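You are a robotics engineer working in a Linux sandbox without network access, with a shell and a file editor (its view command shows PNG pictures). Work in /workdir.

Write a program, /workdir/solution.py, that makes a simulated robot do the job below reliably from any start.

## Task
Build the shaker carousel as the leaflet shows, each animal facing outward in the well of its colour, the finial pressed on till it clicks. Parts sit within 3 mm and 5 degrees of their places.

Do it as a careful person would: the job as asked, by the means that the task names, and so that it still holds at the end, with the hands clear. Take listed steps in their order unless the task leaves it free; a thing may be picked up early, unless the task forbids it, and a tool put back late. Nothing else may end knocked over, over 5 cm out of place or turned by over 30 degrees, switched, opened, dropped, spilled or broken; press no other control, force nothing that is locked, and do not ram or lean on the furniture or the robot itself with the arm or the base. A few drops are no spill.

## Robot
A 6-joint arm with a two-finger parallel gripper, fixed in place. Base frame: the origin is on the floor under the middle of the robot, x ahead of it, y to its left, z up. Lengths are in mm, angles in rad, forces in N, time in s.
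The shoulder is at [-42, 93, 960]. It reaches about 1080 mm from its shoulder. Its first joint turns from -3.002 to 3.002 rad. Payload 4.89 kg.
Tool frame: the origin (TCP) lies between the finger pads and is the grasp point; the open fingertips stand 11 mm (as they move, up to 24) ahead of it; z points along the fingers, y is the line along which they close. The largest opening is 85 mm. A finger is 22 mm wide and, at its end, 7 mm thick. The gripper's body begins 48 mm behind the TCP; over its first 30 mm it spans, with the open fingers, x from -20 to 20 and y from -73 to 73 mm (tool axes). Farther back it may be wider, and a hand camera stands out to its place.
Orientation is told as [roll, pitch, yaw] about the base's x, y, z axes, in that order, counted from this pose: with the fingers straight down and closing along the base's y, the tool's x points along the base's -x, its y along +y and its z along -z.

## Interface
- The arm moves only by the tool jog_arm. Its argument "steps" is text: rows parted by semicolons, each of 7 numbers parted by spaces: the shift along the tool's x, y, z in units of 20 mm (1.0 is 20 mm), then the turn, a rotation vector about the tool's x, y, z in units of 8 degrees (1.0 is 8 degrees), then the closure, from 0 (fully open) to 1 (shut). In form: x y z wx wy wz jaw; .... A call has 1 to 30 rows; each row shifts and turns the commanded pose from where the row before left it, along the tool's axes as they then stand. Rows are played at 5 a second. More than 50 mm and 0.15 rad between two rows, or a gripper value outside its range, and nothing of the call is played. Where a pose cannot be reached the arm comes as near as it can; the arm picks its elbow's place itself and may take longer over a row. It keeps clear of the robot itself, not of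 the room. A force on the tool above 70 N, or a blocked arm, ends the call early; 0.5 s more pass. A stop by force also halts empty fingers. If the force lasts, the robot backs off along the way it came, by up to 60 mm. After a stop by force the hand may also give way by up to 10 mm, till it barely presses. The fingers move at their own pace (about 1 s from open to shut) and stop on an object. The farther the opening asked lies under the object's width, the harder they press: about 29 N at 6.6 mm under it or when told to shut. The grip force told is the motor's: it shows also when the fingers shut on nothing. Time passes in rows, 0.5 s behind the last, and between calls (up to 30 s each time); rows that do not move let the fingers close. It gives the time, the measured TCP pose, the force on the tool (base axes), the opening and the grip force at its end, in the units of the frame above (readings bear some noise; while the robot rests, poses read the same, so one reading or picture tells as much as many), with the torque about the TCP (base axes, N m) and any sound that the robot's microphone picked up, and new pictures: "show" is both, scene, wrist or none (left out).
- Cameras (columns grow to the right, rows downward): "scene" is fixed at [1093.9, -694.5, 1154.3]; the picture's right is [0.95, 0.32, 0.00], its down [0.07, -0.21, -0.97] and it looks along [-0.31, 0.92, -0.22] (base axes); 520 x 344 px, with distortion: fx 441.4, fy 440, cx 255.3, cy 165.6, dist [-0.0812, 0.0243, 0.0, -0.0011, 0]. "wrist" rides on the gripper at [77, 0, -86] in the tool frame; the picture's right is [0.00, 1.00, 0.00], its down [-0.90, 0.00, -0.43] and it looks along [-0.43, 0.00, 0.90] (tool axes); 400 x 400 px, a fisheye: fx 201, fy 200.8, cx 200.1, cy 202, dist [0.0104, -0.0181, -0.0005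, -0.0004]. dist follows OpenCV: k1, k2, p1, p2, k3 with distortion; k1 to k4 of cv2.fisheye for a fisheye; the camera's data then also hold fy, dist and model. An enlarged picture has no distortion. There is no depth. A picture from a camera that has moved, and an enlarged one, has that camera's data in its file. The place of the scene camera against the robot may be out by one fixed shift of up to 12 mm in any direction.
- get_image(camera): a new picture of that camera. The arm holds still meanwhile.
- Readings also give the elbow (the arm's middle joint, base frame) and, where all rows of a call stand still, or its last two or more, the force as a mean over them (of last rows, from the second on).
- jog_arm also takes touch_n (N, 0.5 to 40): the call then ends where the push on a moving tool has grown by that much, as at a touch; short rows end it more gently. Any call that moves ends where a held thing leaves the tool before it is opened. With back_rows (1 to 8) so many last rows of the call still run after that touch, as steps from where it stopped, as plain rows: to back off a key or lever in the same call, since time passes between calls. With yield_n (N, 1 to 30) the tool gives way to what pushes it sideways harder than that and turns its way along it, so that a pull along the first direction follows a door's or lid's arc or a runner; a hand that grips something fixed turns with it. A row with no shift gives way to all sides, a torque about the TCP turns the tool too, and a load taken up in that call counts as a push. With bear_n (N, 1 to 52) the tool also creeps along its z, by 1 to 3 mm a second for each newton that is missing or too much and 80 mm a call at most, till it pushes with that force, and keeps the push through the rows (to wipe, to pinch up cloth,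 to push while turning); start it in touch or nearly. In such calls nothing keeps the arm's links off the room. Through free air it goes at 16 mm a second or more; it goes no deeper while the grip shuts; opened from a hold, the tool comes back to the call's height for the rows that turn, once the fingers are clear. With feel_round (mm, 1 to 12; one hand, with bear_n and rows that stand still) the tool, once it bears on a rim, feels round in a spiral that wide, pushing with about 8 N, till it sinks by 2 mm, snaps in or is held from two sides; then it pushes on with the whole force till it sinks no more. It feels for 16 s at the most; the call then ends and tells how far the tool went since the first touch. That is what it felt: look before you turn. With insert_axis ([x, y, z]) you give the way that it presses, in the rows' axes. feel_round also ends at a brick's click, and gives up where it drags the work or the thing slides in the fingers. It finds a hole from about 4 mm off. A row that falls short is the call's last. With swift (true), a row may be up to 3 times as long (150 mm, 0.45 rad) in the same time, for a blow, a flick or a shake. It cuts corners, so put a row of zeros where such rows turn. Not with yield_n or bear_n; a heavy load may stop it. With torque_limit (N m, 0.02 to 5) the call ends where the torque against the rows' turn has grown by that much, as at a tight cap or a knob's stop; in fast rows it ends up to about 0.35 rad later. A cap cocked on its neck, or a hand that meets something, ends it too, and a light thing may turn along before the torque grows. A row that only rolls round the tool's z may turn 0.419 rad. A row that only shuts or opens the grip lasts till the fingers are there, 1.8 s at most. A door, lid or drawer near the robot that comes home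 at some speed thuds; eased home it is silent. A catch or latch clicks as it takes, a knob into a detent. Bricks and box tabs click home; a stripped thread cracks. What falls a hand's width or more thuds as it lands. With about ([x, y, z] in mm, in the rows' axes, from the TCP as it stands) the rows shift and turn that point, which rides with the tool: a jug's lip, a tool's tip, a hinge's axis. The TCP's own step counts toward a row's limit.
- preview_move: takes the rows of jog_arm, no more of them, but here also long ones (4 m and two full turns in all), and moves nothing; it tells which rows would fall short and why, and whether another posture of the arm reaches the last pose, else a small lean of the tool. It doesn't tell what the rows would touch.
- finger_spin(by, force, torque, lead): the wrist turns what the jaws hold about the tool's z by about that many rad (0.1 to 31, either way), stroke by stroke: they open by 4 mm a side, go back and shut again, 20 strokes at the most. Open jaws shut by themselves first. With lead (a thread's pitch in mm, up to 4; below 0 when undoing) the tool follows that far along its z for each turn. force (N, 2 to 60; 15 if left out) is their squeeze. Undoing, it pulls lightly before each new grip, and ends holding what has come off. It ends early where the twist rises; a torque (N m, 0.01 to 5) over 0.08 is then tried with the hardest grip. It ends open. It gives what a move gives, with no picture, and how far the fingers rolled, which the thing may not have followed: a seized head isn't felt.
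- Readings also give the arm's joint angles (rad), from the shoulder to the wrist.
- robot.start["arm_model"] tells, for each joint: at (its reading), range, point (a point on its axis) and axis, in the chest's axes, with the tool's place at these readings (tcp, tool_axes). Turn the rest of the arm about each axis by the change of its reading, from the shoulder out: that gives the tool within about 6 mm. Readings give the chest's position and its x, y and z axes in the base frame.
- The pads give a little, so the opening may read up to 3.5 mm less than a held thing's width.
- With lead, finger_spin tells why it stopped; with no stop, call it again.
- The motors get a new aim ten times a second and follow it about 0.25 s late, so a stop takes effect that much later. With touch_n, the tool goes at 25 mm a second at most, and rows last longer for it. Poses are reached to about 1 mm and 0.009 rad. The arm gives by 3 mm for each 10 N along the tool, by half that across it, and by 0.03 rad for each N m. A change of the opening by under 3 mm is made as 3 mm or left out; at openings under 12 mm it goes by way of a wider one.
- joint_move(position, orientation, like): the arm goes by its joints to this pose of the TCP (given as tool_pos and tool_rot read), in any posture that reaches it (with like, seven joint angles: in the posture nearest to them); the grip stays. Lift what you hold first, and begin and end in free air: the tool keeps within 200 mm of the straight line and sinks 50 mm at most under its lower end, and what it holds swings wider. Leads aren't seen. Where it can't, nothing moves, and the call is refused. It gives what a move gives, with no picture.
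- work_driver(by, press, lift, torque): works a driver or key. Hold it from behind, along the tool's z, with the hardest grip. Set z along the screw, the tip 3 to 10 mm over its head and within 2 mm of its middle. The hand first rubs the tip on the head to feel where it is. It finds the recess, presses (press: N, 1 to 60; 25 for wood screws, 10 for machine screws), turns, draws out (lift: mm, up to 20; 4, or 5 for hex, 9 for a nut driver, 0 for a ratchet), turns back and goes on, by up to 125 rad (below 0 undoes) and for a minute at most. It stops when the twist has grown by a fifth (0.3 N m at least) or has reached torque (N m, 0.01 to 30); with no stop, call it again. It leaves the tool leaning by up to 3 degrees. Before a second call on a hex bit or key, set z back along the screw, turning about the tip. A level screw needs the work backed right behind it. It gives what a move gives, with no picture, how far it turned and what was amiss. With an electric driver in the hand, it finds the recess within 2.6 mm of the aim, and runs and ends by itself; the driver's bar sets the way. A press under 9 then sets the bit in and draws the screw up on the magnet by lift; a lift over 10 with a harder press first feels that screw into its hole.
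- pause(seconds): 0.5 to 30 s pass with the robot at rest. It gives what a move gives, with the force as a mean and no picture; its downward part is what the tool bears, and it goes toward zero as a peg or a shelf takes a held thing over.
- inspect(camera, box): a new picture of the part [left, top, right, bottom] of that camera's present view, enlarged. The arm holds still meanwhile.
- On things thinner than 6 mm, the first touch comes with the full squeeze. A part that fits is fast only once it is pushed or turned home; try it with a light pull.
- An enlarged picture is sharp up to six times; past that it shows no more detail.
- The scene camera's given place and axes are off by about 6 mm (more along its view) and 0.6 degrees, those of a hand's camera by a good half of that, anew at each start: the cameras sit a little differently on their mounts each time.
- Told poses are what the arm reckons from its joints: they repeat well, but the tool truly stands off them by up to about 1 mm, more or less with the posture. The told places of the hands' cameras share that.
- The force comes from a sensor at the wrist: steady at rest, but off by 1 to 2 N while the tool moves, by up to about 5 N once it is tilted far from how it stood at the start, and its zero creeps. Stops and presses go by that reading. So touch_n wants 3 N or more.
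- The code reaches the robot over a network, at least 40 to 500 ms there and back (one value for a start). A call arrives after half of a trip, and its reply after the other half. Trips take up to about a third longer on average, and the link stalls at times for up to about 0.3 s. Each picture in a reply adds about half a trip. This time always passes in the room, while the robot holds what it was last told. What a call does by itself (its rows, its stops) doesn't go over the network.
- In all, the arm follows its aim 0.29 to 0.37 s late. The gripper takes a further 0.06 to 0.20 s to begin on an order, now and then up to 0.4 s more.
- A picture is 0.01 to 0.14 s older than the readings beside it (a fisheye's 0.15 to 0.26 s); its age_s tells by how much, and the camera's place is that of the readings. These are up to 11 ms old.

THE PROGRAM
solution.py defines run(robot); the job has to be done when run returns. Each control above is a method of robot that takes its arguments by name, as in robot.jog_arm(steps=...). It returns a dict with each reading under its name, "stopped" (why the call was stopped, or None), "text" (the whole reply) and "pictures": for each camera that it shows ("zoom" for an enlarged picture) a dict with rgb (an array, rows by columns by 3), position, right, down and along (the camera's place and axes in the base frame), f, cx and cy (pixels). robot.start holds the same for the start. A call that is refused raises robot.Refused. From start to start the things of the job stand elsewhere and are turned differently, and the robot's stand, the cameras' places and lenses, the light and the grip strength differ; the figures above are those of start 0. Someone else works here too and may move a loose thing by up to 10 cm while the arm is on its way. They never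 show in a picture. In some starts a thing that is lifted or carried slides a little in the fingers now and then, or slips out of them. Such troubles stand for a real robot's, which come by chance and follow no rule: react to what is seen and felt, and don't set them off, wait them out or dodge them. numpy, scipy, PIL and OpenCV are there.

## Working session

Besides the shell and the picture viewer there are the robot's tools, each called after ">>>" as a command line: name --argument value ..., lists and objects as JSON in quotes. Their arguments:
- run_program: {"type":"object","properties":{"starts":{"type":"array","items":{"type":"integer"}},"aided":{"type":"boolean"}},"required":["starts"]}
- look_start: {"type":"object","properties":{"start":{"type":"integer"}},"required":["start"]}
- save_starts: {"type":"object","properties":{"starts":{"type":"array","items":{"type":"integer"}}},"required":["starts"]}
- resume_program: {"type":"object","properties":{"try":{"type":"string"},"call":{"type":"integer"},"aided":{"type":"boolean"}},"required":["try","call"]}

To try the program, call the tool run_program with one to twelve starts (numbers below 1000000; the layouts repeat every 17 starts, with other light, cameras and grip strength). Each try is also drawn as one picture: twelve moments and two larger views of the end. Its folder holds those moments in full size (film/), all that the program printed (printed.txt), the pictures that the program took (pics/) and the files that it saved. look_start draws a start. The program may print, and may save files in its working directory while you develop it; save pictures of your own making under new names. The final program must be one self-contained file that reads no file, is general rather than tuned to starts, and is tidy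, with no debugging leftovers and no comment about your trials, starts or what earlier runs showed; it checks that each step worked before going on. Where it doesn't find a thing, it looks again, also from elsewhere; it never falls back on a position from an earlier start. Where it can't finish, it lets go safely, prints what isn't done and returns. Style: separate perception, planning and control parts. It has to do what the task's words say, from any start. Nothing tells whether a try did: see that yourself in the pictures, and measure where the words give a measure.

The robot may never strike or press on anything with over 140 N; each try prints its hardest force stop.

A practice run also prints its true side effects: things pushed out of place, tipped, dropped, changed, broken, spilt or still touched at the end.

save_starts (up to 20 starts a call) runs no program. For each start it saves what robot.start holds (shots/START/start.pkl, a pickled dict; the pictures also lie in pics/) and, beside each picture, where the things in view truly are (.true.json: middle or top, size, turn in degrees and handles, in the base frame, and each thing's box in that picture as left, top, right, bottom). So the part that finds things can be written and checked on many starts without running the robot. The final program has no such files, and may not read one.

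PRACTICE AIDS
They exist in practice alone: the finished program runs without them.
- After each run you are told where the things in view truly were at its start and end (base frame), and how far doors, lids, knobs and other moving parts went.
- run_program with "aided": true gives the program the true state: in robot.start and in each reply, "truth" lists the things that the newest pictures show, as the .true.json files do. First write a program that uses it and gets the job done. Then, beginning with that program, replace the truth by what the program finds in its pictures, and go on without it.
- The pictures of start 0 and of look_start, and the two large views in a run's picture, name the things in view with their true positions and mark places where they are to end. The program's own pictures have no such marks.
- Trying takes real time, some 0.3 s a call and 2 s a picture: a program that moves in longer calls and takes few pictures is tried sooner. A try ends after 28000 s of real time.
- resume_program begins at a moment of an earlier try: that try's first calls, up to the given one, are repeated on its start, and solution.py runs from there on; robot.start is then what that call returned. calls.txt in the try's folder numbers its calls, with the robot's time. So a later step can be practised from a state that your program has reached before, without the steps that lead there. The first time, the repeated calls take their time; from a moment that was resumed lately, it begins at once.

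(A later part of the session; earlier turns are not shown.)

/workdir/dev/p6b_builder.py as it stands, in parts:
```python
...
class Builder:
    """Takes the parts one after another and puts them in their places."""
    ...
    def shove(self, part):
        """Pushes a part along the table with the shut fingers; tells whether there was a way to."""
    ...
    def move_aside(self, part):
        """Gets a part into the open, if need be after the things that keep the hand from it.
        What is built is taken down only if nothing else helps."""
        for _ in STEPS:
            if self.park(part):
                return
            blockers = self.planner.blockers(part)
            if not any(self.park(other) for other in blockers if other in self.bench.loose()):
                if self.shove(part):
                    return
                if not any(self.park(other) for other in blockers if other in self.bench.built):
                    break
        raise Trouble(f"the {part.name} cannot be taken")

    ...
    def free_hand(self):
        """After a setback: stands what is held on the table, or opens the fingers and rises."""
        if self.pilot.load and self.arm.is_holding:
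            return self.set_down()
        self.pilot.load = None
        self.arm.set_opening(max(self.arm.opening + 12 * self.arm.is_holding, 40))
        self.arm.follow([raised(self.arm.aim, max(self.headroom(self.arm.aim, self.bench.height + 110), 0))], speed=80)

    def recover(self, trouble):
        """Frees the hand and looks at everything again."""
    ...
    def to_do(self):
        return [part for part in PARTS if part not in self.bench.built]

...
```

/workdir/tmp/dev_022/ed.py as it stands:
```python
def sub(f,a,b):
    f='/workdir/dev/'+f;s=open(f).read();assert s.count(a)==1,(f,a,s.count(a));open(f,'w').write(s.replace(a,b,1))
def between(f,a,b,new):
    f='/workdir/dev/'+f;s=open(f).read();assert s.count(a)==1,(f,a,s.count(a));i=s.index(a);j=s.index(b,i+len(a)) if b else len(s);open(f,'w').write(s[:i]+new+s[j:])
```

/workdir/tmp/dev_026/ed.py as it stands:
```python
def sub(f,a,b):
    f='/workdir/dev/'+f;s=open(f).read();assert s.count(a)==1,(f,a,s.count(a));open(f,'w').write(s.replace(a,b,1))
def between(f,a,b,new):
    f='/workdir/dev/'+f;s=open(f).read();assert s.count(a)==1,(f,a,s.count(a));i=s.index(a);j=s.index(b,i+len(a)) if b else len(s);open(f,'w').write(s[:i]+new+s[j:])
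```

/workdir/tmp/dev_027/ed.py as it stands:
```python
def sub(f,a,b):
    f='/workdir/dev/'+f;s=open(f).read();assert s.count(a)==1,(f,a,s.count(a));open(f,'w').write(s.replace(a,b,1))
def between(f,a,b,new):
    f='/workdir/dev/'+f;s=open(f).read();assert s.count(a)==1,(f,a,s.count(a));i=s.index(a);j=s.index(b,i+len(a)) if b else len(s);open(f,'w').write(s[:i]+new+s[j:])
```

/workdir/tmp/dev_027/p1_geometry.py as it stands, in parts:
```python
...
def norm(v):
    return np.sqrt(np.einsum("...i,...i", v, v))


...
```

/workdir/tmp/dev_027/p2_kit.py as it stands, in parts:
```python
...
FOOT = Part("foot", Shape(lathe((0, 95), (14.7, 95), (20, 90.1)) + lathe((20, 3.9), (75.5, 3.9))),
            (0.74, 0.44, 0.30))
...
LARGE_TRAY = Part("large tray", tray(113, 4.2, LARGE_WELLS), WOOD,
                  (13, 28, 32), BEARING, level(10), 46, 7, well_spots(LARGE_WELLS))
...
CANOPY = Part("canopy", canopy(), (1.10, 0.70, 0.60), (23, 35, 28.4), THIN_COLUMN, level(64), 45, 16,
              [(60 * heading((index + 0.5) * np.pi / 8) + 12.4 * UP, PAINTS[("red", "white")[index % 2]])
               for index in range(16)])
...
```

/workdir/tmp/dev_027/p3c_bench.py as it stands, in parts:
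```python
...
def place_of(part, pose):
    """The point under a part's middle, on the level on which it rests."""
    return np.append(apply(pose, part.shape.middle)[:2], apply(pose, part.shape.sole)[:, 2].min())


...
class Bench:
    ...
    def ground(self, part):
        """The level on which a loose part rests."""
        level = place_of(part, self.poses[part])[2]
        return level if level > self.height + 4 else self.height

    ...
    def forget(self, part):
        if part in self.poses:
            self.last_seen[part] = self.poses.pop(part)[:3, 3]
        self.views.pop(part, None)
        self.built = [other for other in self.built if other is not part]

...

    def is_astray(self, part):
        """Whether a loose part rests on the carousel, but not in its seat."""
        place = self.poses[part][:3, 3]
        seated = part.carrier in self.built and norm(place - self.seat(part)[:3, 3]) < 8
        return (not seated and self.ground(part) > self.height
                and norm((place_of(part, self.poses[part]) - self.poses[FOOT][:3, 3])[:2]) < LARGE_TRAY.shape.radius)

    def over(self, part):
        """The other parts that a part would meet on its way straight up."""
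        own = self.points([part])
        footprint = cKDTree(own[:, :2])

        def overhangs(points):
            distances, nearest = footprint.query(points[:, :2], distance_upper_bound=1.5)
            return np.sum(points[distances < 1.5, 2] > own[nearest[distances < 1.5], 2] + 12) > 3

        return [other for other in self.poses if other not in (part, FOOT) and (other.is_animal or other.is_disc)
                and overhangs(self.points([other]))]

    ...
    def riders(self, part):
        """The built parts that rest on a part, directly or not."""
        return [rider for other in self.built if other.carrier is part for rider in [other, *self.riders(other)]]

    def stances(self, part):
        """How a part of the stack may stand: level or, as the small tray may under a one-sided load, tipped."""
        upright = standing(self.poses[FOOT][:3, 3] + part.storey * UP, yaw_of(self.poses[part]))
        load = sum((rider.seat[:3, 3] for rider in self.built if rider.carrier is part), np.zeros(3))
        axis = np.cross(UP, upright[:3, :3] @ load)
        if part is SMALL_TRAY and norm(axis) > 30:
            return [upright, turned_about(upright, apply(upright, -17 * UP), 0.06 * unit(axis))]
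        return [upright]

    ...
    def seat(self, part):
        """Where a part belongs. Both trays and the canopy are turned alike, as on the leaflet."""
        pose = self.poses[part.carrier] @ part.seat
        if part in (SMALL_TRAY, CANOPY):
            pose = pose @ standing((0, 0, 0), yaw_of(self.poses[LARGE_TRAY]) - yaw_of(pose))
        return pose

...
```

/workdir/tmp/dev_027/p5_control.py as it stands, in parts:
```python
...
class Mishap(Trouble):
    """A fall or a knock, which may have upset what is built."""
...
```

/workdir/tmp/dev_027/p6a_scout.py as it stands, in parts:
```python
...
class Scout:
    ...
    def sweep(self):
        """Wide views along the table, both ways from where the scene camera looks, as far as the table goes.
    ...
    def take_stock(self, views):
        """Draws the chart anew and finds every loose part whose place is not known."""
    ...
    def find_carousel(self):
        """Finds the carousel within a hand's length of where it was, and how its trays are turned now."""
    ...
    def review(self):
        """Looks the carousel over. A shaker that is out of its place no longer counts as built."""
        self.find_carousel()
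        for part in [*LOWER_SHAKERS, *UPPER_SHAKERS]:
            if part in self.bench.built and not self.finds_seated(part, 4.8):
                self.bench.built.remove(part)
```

```bash
cd /workdir/dev; python3 - <<'E'
from ed import *
between('p6b_builder.py','    def recover(self, trouble):','    def to_do(self):','''    def recover(self, trouble):
        """Frees the hand and looks at everything again. What has fallen is found before the hand comes near the
        carousel, to see what the fall has upset."""
        self.free_hand()
        if self.bench.built:
            self.scout.take_stock(self.scout.sweep())
            if isinstance(trouble, Mishap):
                self.scout.review()
                self.bench.views.clear()
                self.scout.take_stock(self.scout.sweep())

''')
E
sed -n '/def recover/,/def advance/p' p6b_builder.py
cat > x_r224.py <<'E'


_adv=Builder.advance;_once=[]
def _adv2(s):
    if not _once:
        _once.append(1);s.bench.forget(CANOPY);s.arm.aim=s.arm.pose;s.arm.closure=1
        raise Mishap('resumed after the slip')
    return _adv(s)
Builder.advance=_adv2
E
cd ..; dev/res 028_start224 "orange fox" 2 dev/x_r224.py
```

```text
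    def recover(self, trouble):
        """Frees the hand and looks at everything again. What has fallen is found before the hand comes near the
        carousel, to see what the fall has upset."""
        self.free_hand()
        if self.bench.built:
            self.scout.take_stock(self.scout.sweep())
            if isinstance(trouble, Mishap):
                self.scout.review()
                self.bench.views.clear()
                self.scout.take_stock(self.scout.sweep())

    def to_do(self):
        return [part for part in PARTS if part not in self.bench.built]

    def advance(self):
028_start224 402
```

>>> resume_program --try "028_start224" --call 410 --aided true

```text
start 224: the program ran to its end; ended at 2090 s after 463 calls; force stops 0; side effects: none; picture: runs/029_start224/film.png
truly, at the start (base frame, mm): carousel foot middle [364.0, 619.0, 778.0], turned -52.0 degrees; brass bearing middle [443.0, 814.0, 745.0], turned 57.0 degrees; large tray middle [249.0, 862.0, 754.0], turned -51.0 degrees; hen shaker middle [439.0, 381.0, 771.0], turned 111.0 degrees; pig shaker middle [787.0, 403.0, 761.0], turned -153.0 degrees; fox shaker middle [644.0, 259.0, 778.0], turned 116.0 degrees; rabbit shaker middle [261.0, 510.0, 776.0], turned -24.0 degrees; bear shaker middle [371.0, 418.0, 775.0], turned -156.0 degrees; owl shaker middle [468.0, 494.0, 774.0], turned 34.0 degrees; cat shaker middle [589.0, 461.0, 778.0], turned -81.0 degrees; thick column middle [-21.0, 903.0, 796.0], turned -42.0 degrees; small tray middle [653.0, 586.0, 754.0], turned -50.0 degrees; hen shaker middle [627.0, 159.0, 771.0], turned -124.0 degrees; owl shaker middle [517.0, 411.0, 774.0], turned 18.0 degrees; dog shaker middle [769.0, 310.0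, 778.0], turned -10.0 degrees; bear shaker middle [565.0, 207.0, 775.0], turned -39.0 degrees
truly, at the end (base frame, mm): carousel foot middle [363.0, 620.0, 778.0], turned -52.0 degrees; large tray middle [364.0, 619.0, 784.0], turned -59.0 degrees; hen shaker middle [292.0, 576.0, 807.0], turned -60.0 degrees; pig shaker middle [352.0, 535.0, 797.0], turned -7.0 degrees; fox shaker middle [423.0, 558.0, 814.0], turned 45.0 degrees; rabbit shaker middle [448.0, 627.0, 812.0], turned 92.0 degrees; bear shaker middle [410.0, 691.0, 811.0], turned 147.0 degrees; owl shaker middle [336.0, 701.0, 810.0], turned -162.0 degrees; cat shaker middle [285.0, 648.0, 814.0], turned -111.0 degrees; thick column middle [361.0, 620.0, 855.0], turned -79.0 degrees; small tray middle [360.0, 621.0, 879.0], turned -60.0 degrees; hen shaker middle [312.0, 594.0, 900.0], turned -59.0 degrees; owl shaker middle [157.0, 684.0, 774.0], turned 30.0 degrees; dog shaker middle [59.0, 780.0, 778.0], turned 150.0 degrees; bear shaker middle [331.0, 667.0, 904.0], turned -150.0 degrees; thin column middle [357.0, 622.0, 947.0], turned -49.0 degrees
Setback: resumed after the slip.
Setback: the thin column is no longer where it was.
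Setback: the yellow hen is no longer where it was.
Setback: the teal bear is no longer where it was.
Setback: the orange fox cannot be taken.
Setback: the orange fox cannot be taken.
Setback: the orange fox cannot be taken.
Setback: the orange fox cannot be taken.
Setback: the orange fox cannot be taken.
Setback: the orange fox cannot be taken.
Setback: the orange fox cannot be taken.
Setback: the orange fox cannot be taken.
Setback: the orange fox cannot be taken.
Setback: the orange fox cannot be taken.
Not done: the orange fox, the yellow hen, the red dog, the purple owl, the teal bear, the thin column, the canopy, the finial.
```

```bash
cd /workdir; grep -E "=== add|TROUBLE|transfer|confirm|CHECK|measure_built" runs/029_start224/log.txt | sed -e 's/ \+/ /g' | cut -c1-150 | head -120
```

```text
[402 p111 3s] TROUBLE resumed after the slip
[437 p127 11s] track measure_built large tray sup 0.53 at [362.9 619.8 769.9] d [ 0.8 -0.6 -0.2] rot [0. 0. 0.]
[439 p128 13s] track measure_built small tray sup 0.53 at [362.2 619.9 864.1] d [-0.6 0.1 -0. ] rot [ 0. 0. -0.1]
[441 p129 14s] track measure_built large tray sup 0.52 at [362.9 619.9 770.5] d [ 0.6 -0. 0.4] rot [-0.1 -0. -0. ]
[441 p129 14s] CHECK white hen True [-1. 0.5 -0.1] [ 0.1 -0.9]
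[443 p130 16s] track measure_built large tray sup 0.50 at [362.8 620. 769.9] d [-0.1 0.1 -0.2] rot [-0. -0. -0.]
[443 p130 16s] CHECK blue rabbit True [ 0.1 -0.1 0.3] [ 0. -3.5]
[446 p131 17s] track measure_built large tray sup 0.53 at [362.6 620.1 770.3] d [-0.2 0.1 0.2] rot [0.1 0.1 0. ]
[446 p131 17s] CHECK green owl True [ 1.3 0.1 -0. ] [ 0. -0.3]
[448 p132 18s] track measure_built large tray sup 0.52 at [362.7 619.7 770.2] d [ 0.1 -0.4 0.1] rot [ 0.2 0. -0. ]
[448 p132 19s] CHECK pink pig True [ 0.5 -0.2 0.3] [ 0.1 -0. ]
[450 p133 19s] track measure_built large tray sup 0.52 at [362.7 620.1 770.2] d [0. 0.4 0.1] rot [-0. -0.1 -0. ]
[450 p133 20s] CHECK brown bear True [ 0.2 0.2 -0. ] [0.1 0.2]
[453 p134 21s] track measure_built large tray sup 0.53 at [362.6 619.8 770.3] d [-0.1 -0.3 0.2] rot [0.1 0.1 0. ]
[453 p134 21s] CHECK black cat True [-0.6 0.5 0.1] [ 0.1 -0.1]
[455 p135 22s] track measure_built small tray sup 0.52 at [362.2 620. 864.4] d [-0.4 0.2 0.3] rot [0. 0.1 0. ]
[455 p135 22s] CHECK yellow hen True [ 1.4 -0.1 0.4] [0. 0.8]
[457 p136 24s] track measure_built small tray sup 0.45 at [362.3 619.8 863.8] d [ 0.1 -0.2 -0.3] rot [ 0. 0.1 -0.1]
[457 p136 24s] CHECK red dog True [-1.4 0.5 -0.5] [0.1 2.2]
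[459 p137 25s] track measure_built small tray sup 0.49 at [362.2 620. 863.7] d [-0.1 0.2 -0.4] rot [0. 0. 0.1]
[459 p137 25s] CHECK purple owl True [ 1.8 -0.3 0.2] [0. 1.8]
[461 p138 27s] track measure_built small tray sup 0.53 at [362.6 619.8 863.5] d [ 0.4 -0.2 -0.6] rot [ 0.1 0. -0.1]
[461 p138 27s] CHECK teal bear True [ 0.3 0.4 -0.1] [0. 0.]
[496 p155 33s] === add orange fox
[496 p155 37s] transfer canopy ('lean 0 dir 22 open 44', [0.0, 0.0, 46.9])
[499 p156 37s] picture confirm:canopy
[499 p156 38s] track confirm canopy sup 0.56 at [362.5 620.7 956.2] d [0. 0.2 0.2] rot [-0.1 -0. -0.1]
[499 p156 38s] refine confirm canopy sup 0.56 at [362.4 620.6 956.1] d [-0. -0.1 -0.1] rot [0. 0. 0.]
[513 p159 38s] === add orange fox
[513 p159 38s] transfer orange fox None
[513 p159 38s] transfer orange fox None
[513 p159 39s] transfer orange fox None
[513 p159 47s] transfer purple owl ('lean 10 dir -180 open 52', [1.1, -0.0, 40.7])
[516 p160 47s] picture confirm:purple owl
[516 p160 47s] track confirm purple owl sup 0.56 at [389.5 572.9 870.3] d [-0.7 0.5 -0. ] rot [ 0. -0.2 -0.4]
[530 p163 49s] transfer orange fox None
[530 p163 49s] transfer orange fox None
[530 p163 60s] transfer red dog ('lean 10 dir -180 open 53', [1.1, -0.0, 38.6])
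[533 p164 60s] picture confirm:red dog
[533 p164 60s] track confirm red dog sup 0.41 at [407.6 647. 871.7] d [0.7 0.5 2.1] rot [ 0.2 0.5 -1. ]
[547 p167 62s] transfer orange fox None
[547 p167 62s] transfer orange fox None
[547 p167 74s] transfer thin column ('lean 0 dir 90 open 41', [0.0, 0.0, 67.1])
[550 p168 74s] picture confirm:thin column
[550 p168 75s] track confirm thin column sup 0.60 at [358.4 621.7 893.4] d [-4.1 1.9 1.5] rot [ 0.8 -2.6 -0. ]
[550 p168 75s] TROUBLE the thin column is no longer where it was
[579 p181 79s] === add orange fox
[579 p181 79s] transfer orange fox None
[579 p181 79s] transfer orange fox None
[579 p181 79s] transfer orange fox None
[579 p181 89s] transfer yellow hen ('lean 20 dir -180 open 50', [2.2, -0.0, 37.8])
[582 p182 89s] picture confirm:yellow hen
[582 p182 89s] track confirm yellow hen sup 0.28 at [308.5 594. 870.6] d [-7.1 1.7 0.2] rot [ 0.4 -0.4 1.3]
[582 p182 89s] TROUBLE the yellow hen is no longer where it was
[610 p195 99s] === add orange fox
[610 p195 99s] transfer orange fox None
[610 p195 99s] transfer orange fox None
[610 p195 99s] transfer orange fox None
[610 p195 110s] transfer teal bear ('lean 20 dir -180 open 50', [2.1, -0.0, 43.7])
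[614 p196 110s] picture confirm:teal bear
[614 p196 110s] track confirm teal bear sup 0.40 at [328.7 668.5 868.9] d [-6.4 2.9 -1. ] rot [ 0.1 -0.3 -2.5]
[614 p196 110s] TROUBLE the teal bear is no longer where it was
[643 p209 121s] === add orange fox
[643 p209 121s] transfer orange fox None
[643 p209 121s] transfer orange fox None
[643 p209 121s] transfer orange fox None
[643 p209 128s] transfer small tray None
[643 p209 128s] transfer small tray None
[643 p209 128s] TROUBLE the orange fox cannot be taken
[667 p220 132s] === add orange fox
[667 p220 132s] transfer orange fox None
[667 p220 132s] transfer orange fox None
[667 p220 132s] transfer orange fox None
[667 p220 139s] transfer small tray None
[667 p220 139s] transfer small tray None
[667 p220 139s] TROUBLE the orange fox cannot be taken
[691 p231 143s] === add orange fox
[691 p231 143s] transfer orange fox None
[691 p231 143s] transfer orange fox None
[691 p231 143s] transfer orange fox None
[691 p231 151s] transfer small tray None
[691 p231 151s] transfer small tray None
[691 p231 151s] TROUBLE the orange fox cannot be taken
[716 p242 154s] === add orange fox
[716 p242 154s] transfer orange fox None
[716 p242 155s] transfer orange fox None
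[716 p242 155s] transfer orange fox None
[716 p242 162s] transfer small tray None
[716 p242 162s] transfer small tray None
[716 p242 162s] TROUBLE the orange fox cannot be taken
[740 p253 165s] === add orange fox
[740 p253 165s] transfer orange fox None
[740 p253 166s] transfer orange fox None
[740 p253 166s] transfer orange fox None
[740 p253 173s] transfer small tray None
[740 p253 173s] transfer small tray None
[740 p253 173s] TROUBLE the orange fox cannot be taken
[765 p264 177s] === add orange fox
[765 p264 177s] transfer orange fox None
[765 p264 177s] transfer orange fox None
[765 p264 177s] transfer orange fox None
[765 p264 184s] transfer small tray None
[765 p264 185s] transfer small tray None
[765 p264 185s] TROUBLE the orange fox cannot be taken
[789 p275 188s] === add orange fox
[789 p275 188s] transfer orange fox None
[789 p275 189s] transfer orange fox None
[789 p275 189s] transfer orange fox None
[789 p275 196s] transfer small tray None
[789 p275 196s] transfer small tray None
[789 p275 196s] TROUBLE the orange fox cannot be taken
[814 p286 200s] === add orange fox
[814 p286 200s] transfer orange fox None
[814 p286 200s] transfer orange fox None
[814 p286 200s] transfer orange fox None
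[814 p286 208s] transfer small tray None
[814 p286 208s] transfer small tray None
[814 p286 208s] TROUBLE the orange fox cannot be taken
[838 p297 212s] === add orange fox
[838 p297 212s] transfer orange fox None
```

```bash
cd /workdir/dev; python3 - <<'E'
from ed import *
between('p3c_bench.py','    def is_astray(self, part):','    def over(self, part):','''    def is_seated(self, part):
        """Whether a part is in its seat, even if it does not count as built."""
        return part in self.built or (part.carrier in self.built
                                      and norm((self.poses[part] - self.seat(part))[:3, 3]) < 10)

    def is_astray(self, part):
        """Whether a part rests on the carousel, but not in its seat."""
        distance = norm((place_of(part, self.poses[part]) - self.poses[FOOT][:3, 3])[:2])
        return not self.is_seated(part) and self.ground(part) > self.height and distance < LARGE_TRAY.shape.radius

''')
sub('p3c_bench.py','''        """The built parts that rest on a part, directly or not."""
        return [rider for other in self.built if other.carrier is part for rider in [other, *self.riders(other)]]
''','''        """The parts that are seated on a part, directly or not."""
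        return [rider for other in self.poses if other.carrier is part and self.is_seated(other)
                for rider in [other, *self.riders(other)]]
''')
sub('p3c_bench.py','''for rider in self.built if rider.carrier is part), np.zeros(3))''','''for rider in self.riders(part) if rider.carrier is part), np.zeros(3))''')
sub('p6b_builder.py','''                if self.shove(part):
                    return
                if not any(''','''                if self.shove(part):
                    return
                self.scout.find_carousel()
                if not any(''')
E
grep -n "riders" p*.py; sed -n '/    def update/,/    def seat/p' p3c_bench.py
```

```text
p3c_bench.py:151:    def riders(self, part):
p3c_bench.py:154:                for rider in [other, *self.riders(other)]]
p3c_bench.py:159:        load = sum((rider.seat[:3, 3] for rider in self.riders(part) if rider.carrier is part), np.zeros(3))
p3c_bench.py:171:        for other in [part, *self.riders(part)]:
p3c_bench.py:203:            seen = view.shows(places, self.screens(part, *self.riders(part)))
p4_planning.py:341:                choices.append(set(direct).union(*map(bench.riders, direct)))
p4_planning.py:344:        return sorted((other for other in fewest if not bench.riders(other)),
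    def update(self, part, pose):
        """A part of the stack has been measured anew: its axis is the carousel's, and what it bears goes with it."""
        if tilt_of(pose) < 0.03:
            shift = (pose[:3, 3] - self.poses[FOOT][:3, 3]) * [1, 1, 0]
            self.poses.update({other: shifted(self.poses[other], shift) for other in self.built})
        motion = pose @ inverse(self.poses[part])
        for other in [part, *self.riders(part)]:
            self.poses[other] = motion @ self.poses[other]

    def seat(self, part):
```

```bash
cd /workdir; dev/res 028_start224 "orange fox" 2 dev/x_r224.py
```

```text
028_start224 402
```

>>> resume_program --try "028_start224" --call 410 --aided true

```text
start 224: the program ran to its end; ended at 2611 s after 652 calls; force stops 0; side effects: none; picture: runs/030_start224/film.png
truly, at the start (base frame, mm): carousel foot middle [364.0, 619.0, 778.0], turned -52.0 degrees; brass bearing middle [443.0, 814.0, 745.0], turned 57.0 degrees; large tray middle [249.0, 862.0, 754.0], turned -51.0 degrees; hen shaker middle [439.0, 381.0, 771.0], turned 111.0 degrees; pig shaker middle [787.0, 403.0, 761.0], turned -153.0 degrees; fox shaker middle [644.0, 259.0, 778.0], turned 116.0 degrees; rabbit shaker middle [261.0, 510.0, 776.0], turned -24.0 degrees; bear shaker middle [371.0, 418.0, 775.0], turned -156.0 degrees; owl shaker middle [468.0, 494.0, 774.0], turned 34.0 degrees; cat shaker middle [589.0, 461.0, 778.0], turned -81.0 degrees; thick column middle [-21.0, 903.0, 796.0], turned -42.0 degrees; small tray middle [653.0, 586.0, 754.0], turned -50.0 degrees; hen shaker middle [627.0, 159.0, 771.0], turned -124.0 degrees; owl shaker middle [517.0, 411.0, 774.0], turned 18.0 degrees; dog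 shaker middle [769.0, 310.0, 778.0], turned -10.0 degrees; bear shaker middle [565.0, 207.0, 775.0], turned -39.0 degrees
truly, at the end (base frame, mm): carousel foot middle [363.0, 620.0, 778.0], turned -52.0 degrees; large tray middle [364.0, 619.0, 784.0], turned -59.0 degrees; hen shaker middle [292.0, 576.0, 807.0], turned -60.0 degrees; pig shaker middle [352.0, 535.0, 797.0], turned -7.0 degrees; fox shaker middle [423.0, 558.0, 814.0], turned 44.0 degrees; rabbit shaker middle [448.0, 627.0, 812.0], turned 92.0 degrees; bear shaker middle [410.0, 691.0, 811.0], turned 147.0 degrees; owl shaker middle [337.0, 701.0, 810.0], turned -162.0 degrees; cat shaker middle [285.0, 648.0, 814.0], turned -111.0 degrees; thick column middle [363.0, 620.0, 854.0], turned -78.0 degrees; small tray middle [364.0, 620.0, 878.0], turned -59.0 degrees; hen shaker middle [319.0, 593.0, 901.0], turned -59.0 degrees; owl shaker middle [391.0, 574.0, 904.0], turned 30.0 degrees; dog shaker middle [408.0, 646.0, 908.0], turned 120.0 degrees; bear shaker middle [336.0, 666.0, 905.0], turned -149.0 degrees; thin column middle [364.0, 620.0, 946.0], turned -63.0 degrees
Setback: resumed after the slip.
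Setback: the canopy has slipped out of the fingers.
Setback: the canopy has slipped out of the fingers.
The carousel is built and the finial has clicked.
```

```bash
cd /workdir; grep -B9 "TROUBLE the canopy" runs/030_start224/log.txt | sed -e 's/ \+/ /g' | cut -c1-170; grep -E "=== add|TROUBLE" runs/030_start224/log.txt | tr '\n' ' ' | sed -e 's/ \+/ /g' | cut -c1-1500
```

```text
[498 p155 39s] jog_arm 19 [362.6, 618.9, 1027.3] F [-1.0, -0.4, -0.1] w 44.0 
[499 p156 39s] picture confirm:canopy
[499 p156 39s] track confirm canopy sup 0.57 at [362.5 620.7 956.3] d [-0. 0.3 0.3] rot [-0. -0. -0.1]
[499 p156 39s] refine confirm canopy sup 0.57 at [362.5 620.5 956.2] d [-0. -0.2 -0.1] rot [0. 0. 0.]
[500 p156 39s] jog_arm 1 [362.5, 621.2, 1027.1] F [-0.9, -0.4, -0.2] w 44.0 
[501 p156 39s] jog_arm 5 touch_n=6 [362.6, 621.1, 1002.5] F [-0.6, -0.5, -0.4] w 44.0 
[502 p156 39s] jog_arm 2 [362.5, 621.0, 1002.6] F [-0.7, -0.4, 0.0] w 26.4 
[503 p156 39s] jog_arm 5 [362.6, 620.7, 1032.7] F [-1.0, -0.8, -0.2] w 0.0 stopped in row 5: the held thing left the tool (meas)
[504 p156 39s] jog_arm 2 [362.6, 620.7, 1032.8] F [-0.7, -0.8, -0.1] w 0.0 
[504 p156 39s] TROUBLE the canopy has slipped out of the fingers
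--
[889 p272 220s] jog_arm 14 [555.6, 412.9, 877.8] F [-0.5, -0.3, -0.5] w 44.0 
[890 p273 220s] picture confirm:canopy
[890 p273 220s] track confirm canopy sup 0.64 at [554.7 412.4 740.3] d [-0.4 -0.2 0.1] rot [-0. 0. -0.1]
[890 p273 220s] refine confirm canopy sup 0.62 at [554.9 412.5 740.4] d [0.1 0.1 0.1] rot [-0. 0. 0.]
[891 p273 221s] jog_arm 4 [555.9, 413.0, 812.2] F [-0.8, 0.0, -0.5] w 44.0 
[892 p273 221s] jog_arm 5 touch_n=6 [556.0, 412.7, 787.0] F [-0.8, -0.1, -0.2] w 44.0 
[893 p273 221s] jog_arm 2 [556.0, 412.7, 787.1] F [-1.1, -0.3, 0.9] w 26.8 
[894 p273 221s] jog_arm 5 [555.6, 412.5, 816.5] F [-0.8, -0.2, -0.9] w 0.0 stopped in row 5: the held thing left the tool (meas)
[895 p273 221s] jog_arm 2 [555.6, 412.5, 816.5] F [-0.7, -0.2, -0.9] w 0.0 
[895 p273 221s] TROUBLE the canopy has slipped out of the fingers
[402 p111 2s] TROUBLE resumed after the slip [496 p155 34s] === add orange fox [504 p156 39s] TROUBLE the canopy has slipped out of the fingers [595 p198 69s] === add orange fox [612 p202 75s] === add orange fox [757 p242 195s] === add orange fox [776 p246 198s] === add small tray [797 p251 201s] === add yellow hen [814 p255 205s] === add red dog [832 p259 210s] === add purple owl [849 p263 213s] === add teal bear [866 p267 216s] === add thin column [885 p271 219s] === add canopy [895 p273 221s] TROUBLE the canopy has slipped out of the fingers [976 p312 247s] === add canopy [997 p317 248s] === add finial 
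```

```bash
cd /workdir; grep -H -B3 -E "TROUBLE .*(slipped|slid|sit right in)" runs/0*/log.txt | grep -E "left the tool|TROUBLE|DROP" | sed -e 's/runs\///' -e 's/\/log.txt//' -e 's/ \+/ /g' | awk '/DROP/{d=1;next} /left the tool/{l=$0;next} /TROUBLE/{if(!d){split(l,a,"jog_arm");print $1,$(NF-8),$(NF-7),$(NF-6),$(NF-5),"|",substr(a[2],1,90)};d=0;l=""}' | cut -c1-170; grep -o "gripper_force.*" runs/030_start224/*.txt | sort | uniq -c | head
```

```text
020_start35:[ TROUBLE the bearing has |  15 [567.7, 592.7, 894.8] F [-0.3, 0.0, -0.5] w 9.4 heard: thud | stopped in row 11: the h
020_start40:[156 green owl does not | 
020_start40:[158 green owl does not | 
020_start56:[168 pink pig does not | 
020_start56:[170 pink pig does not | 
020_start56:[242 black cat does not | 
022_start35:[431 TROUBLE the finial has |  28 [318.0, 681.0, 955.6] F [-1.0, 0.4, -1.3] w 0.0 heard: thud | stopped in row 10: the h
022_start43:[358 the red dog has |  21 [791.3, 207.8, 908.0] F [1.0, 0.4, -0.4] w 0.0 stopped in row 5: the held thing left t
022_start49:[315 the red dog has | 
022_start49:[317 the red dog has | 
024_start40:[ TROUBLE the bearing has |  18 [333.9, 662.1, 894.0] F [-0.5, -0.3, 0.0] w 14.8 stopped in row 7: the held thing left
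024_start40:[493 the red dog has | 
025_start43:[100 TROUBLE the bearing has |  15 [579.8, 458.8, 851.6] F [0.1, 0.4, -0.2] w 0.0 stopped in row 11: the held thing left 
025_start47:[125 the bearing does not | 
026_start202:[444 TROUBLE the finial has |  24 [312.0, 744.9, 996.8] F [-0.4, 0.0, -0.2] w 0.0 heard: thud | stopped in row 13: the h
026_start204:[233 the black cat has | 
026_start204:[235 the black cat has | 
026_start204:[306 the thick column has |  29 [376.5, 747.6, 958.7] F [-0.7, 0.1, 0.1] w 0.0 heard: thud | stopped in row 16: the he
026_start206:[160 the green owl has |  19 [429.1, 452.1, 908.8] F [0.4, 0.6, -0.2] w 0.0 heard: crash, thud | stopped in row 6: 
026_start212:[ TROUBLE the bearing has |  28 [112.5, 857.0, 877.7] F [0.0, -0.1, -0.2] w 0.0 stopped in row 4: the held thing left 
026_start212:[346 the black cat has |  30 [636.0, 456.1, 906.7] F [0.1, 0.5, 0.4] w 0.0 stopped in row 8: the held thing left th
026_start212:[625 TROUBLE the finial has |  27 [321.1, 623.5, 996.1] F [0.5, 0.4, 0.2] w 0.0 heard: thud, thud | stopped in row 14: t
027_start202:[243 the black cat has | 
027_start202:[245 the black cat has | 
027_start202:[448 the thin column has |  23 [396.8, 706.5, 917.6] F [-0.4, 0.5, 0.1] w 0.0 stopped in row 11: the held thing left 
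028_start224:[410 TROUBLE the canopy has |  5 [362.3, 620.4, 1032.8] F [-0.5, -0.4, -0.5] w 0.0 stopped in row 5: the held thing left
028_start225:[586 white hen does not | 
030_start224:[504 TROUBLE the canopy has |  5 [362.6, 620.7, 1032.7] F [-1.0, -0.8, -0.2] w 0.0 stopped in row 5: the held thing left
030_start224:[895 TROUBLE the canopy has |  5 [555.6, 412.5, 816.5] F [-0.8, -0.2, -0.9] w 0.0 stopped in row 5: the held thing left 
```

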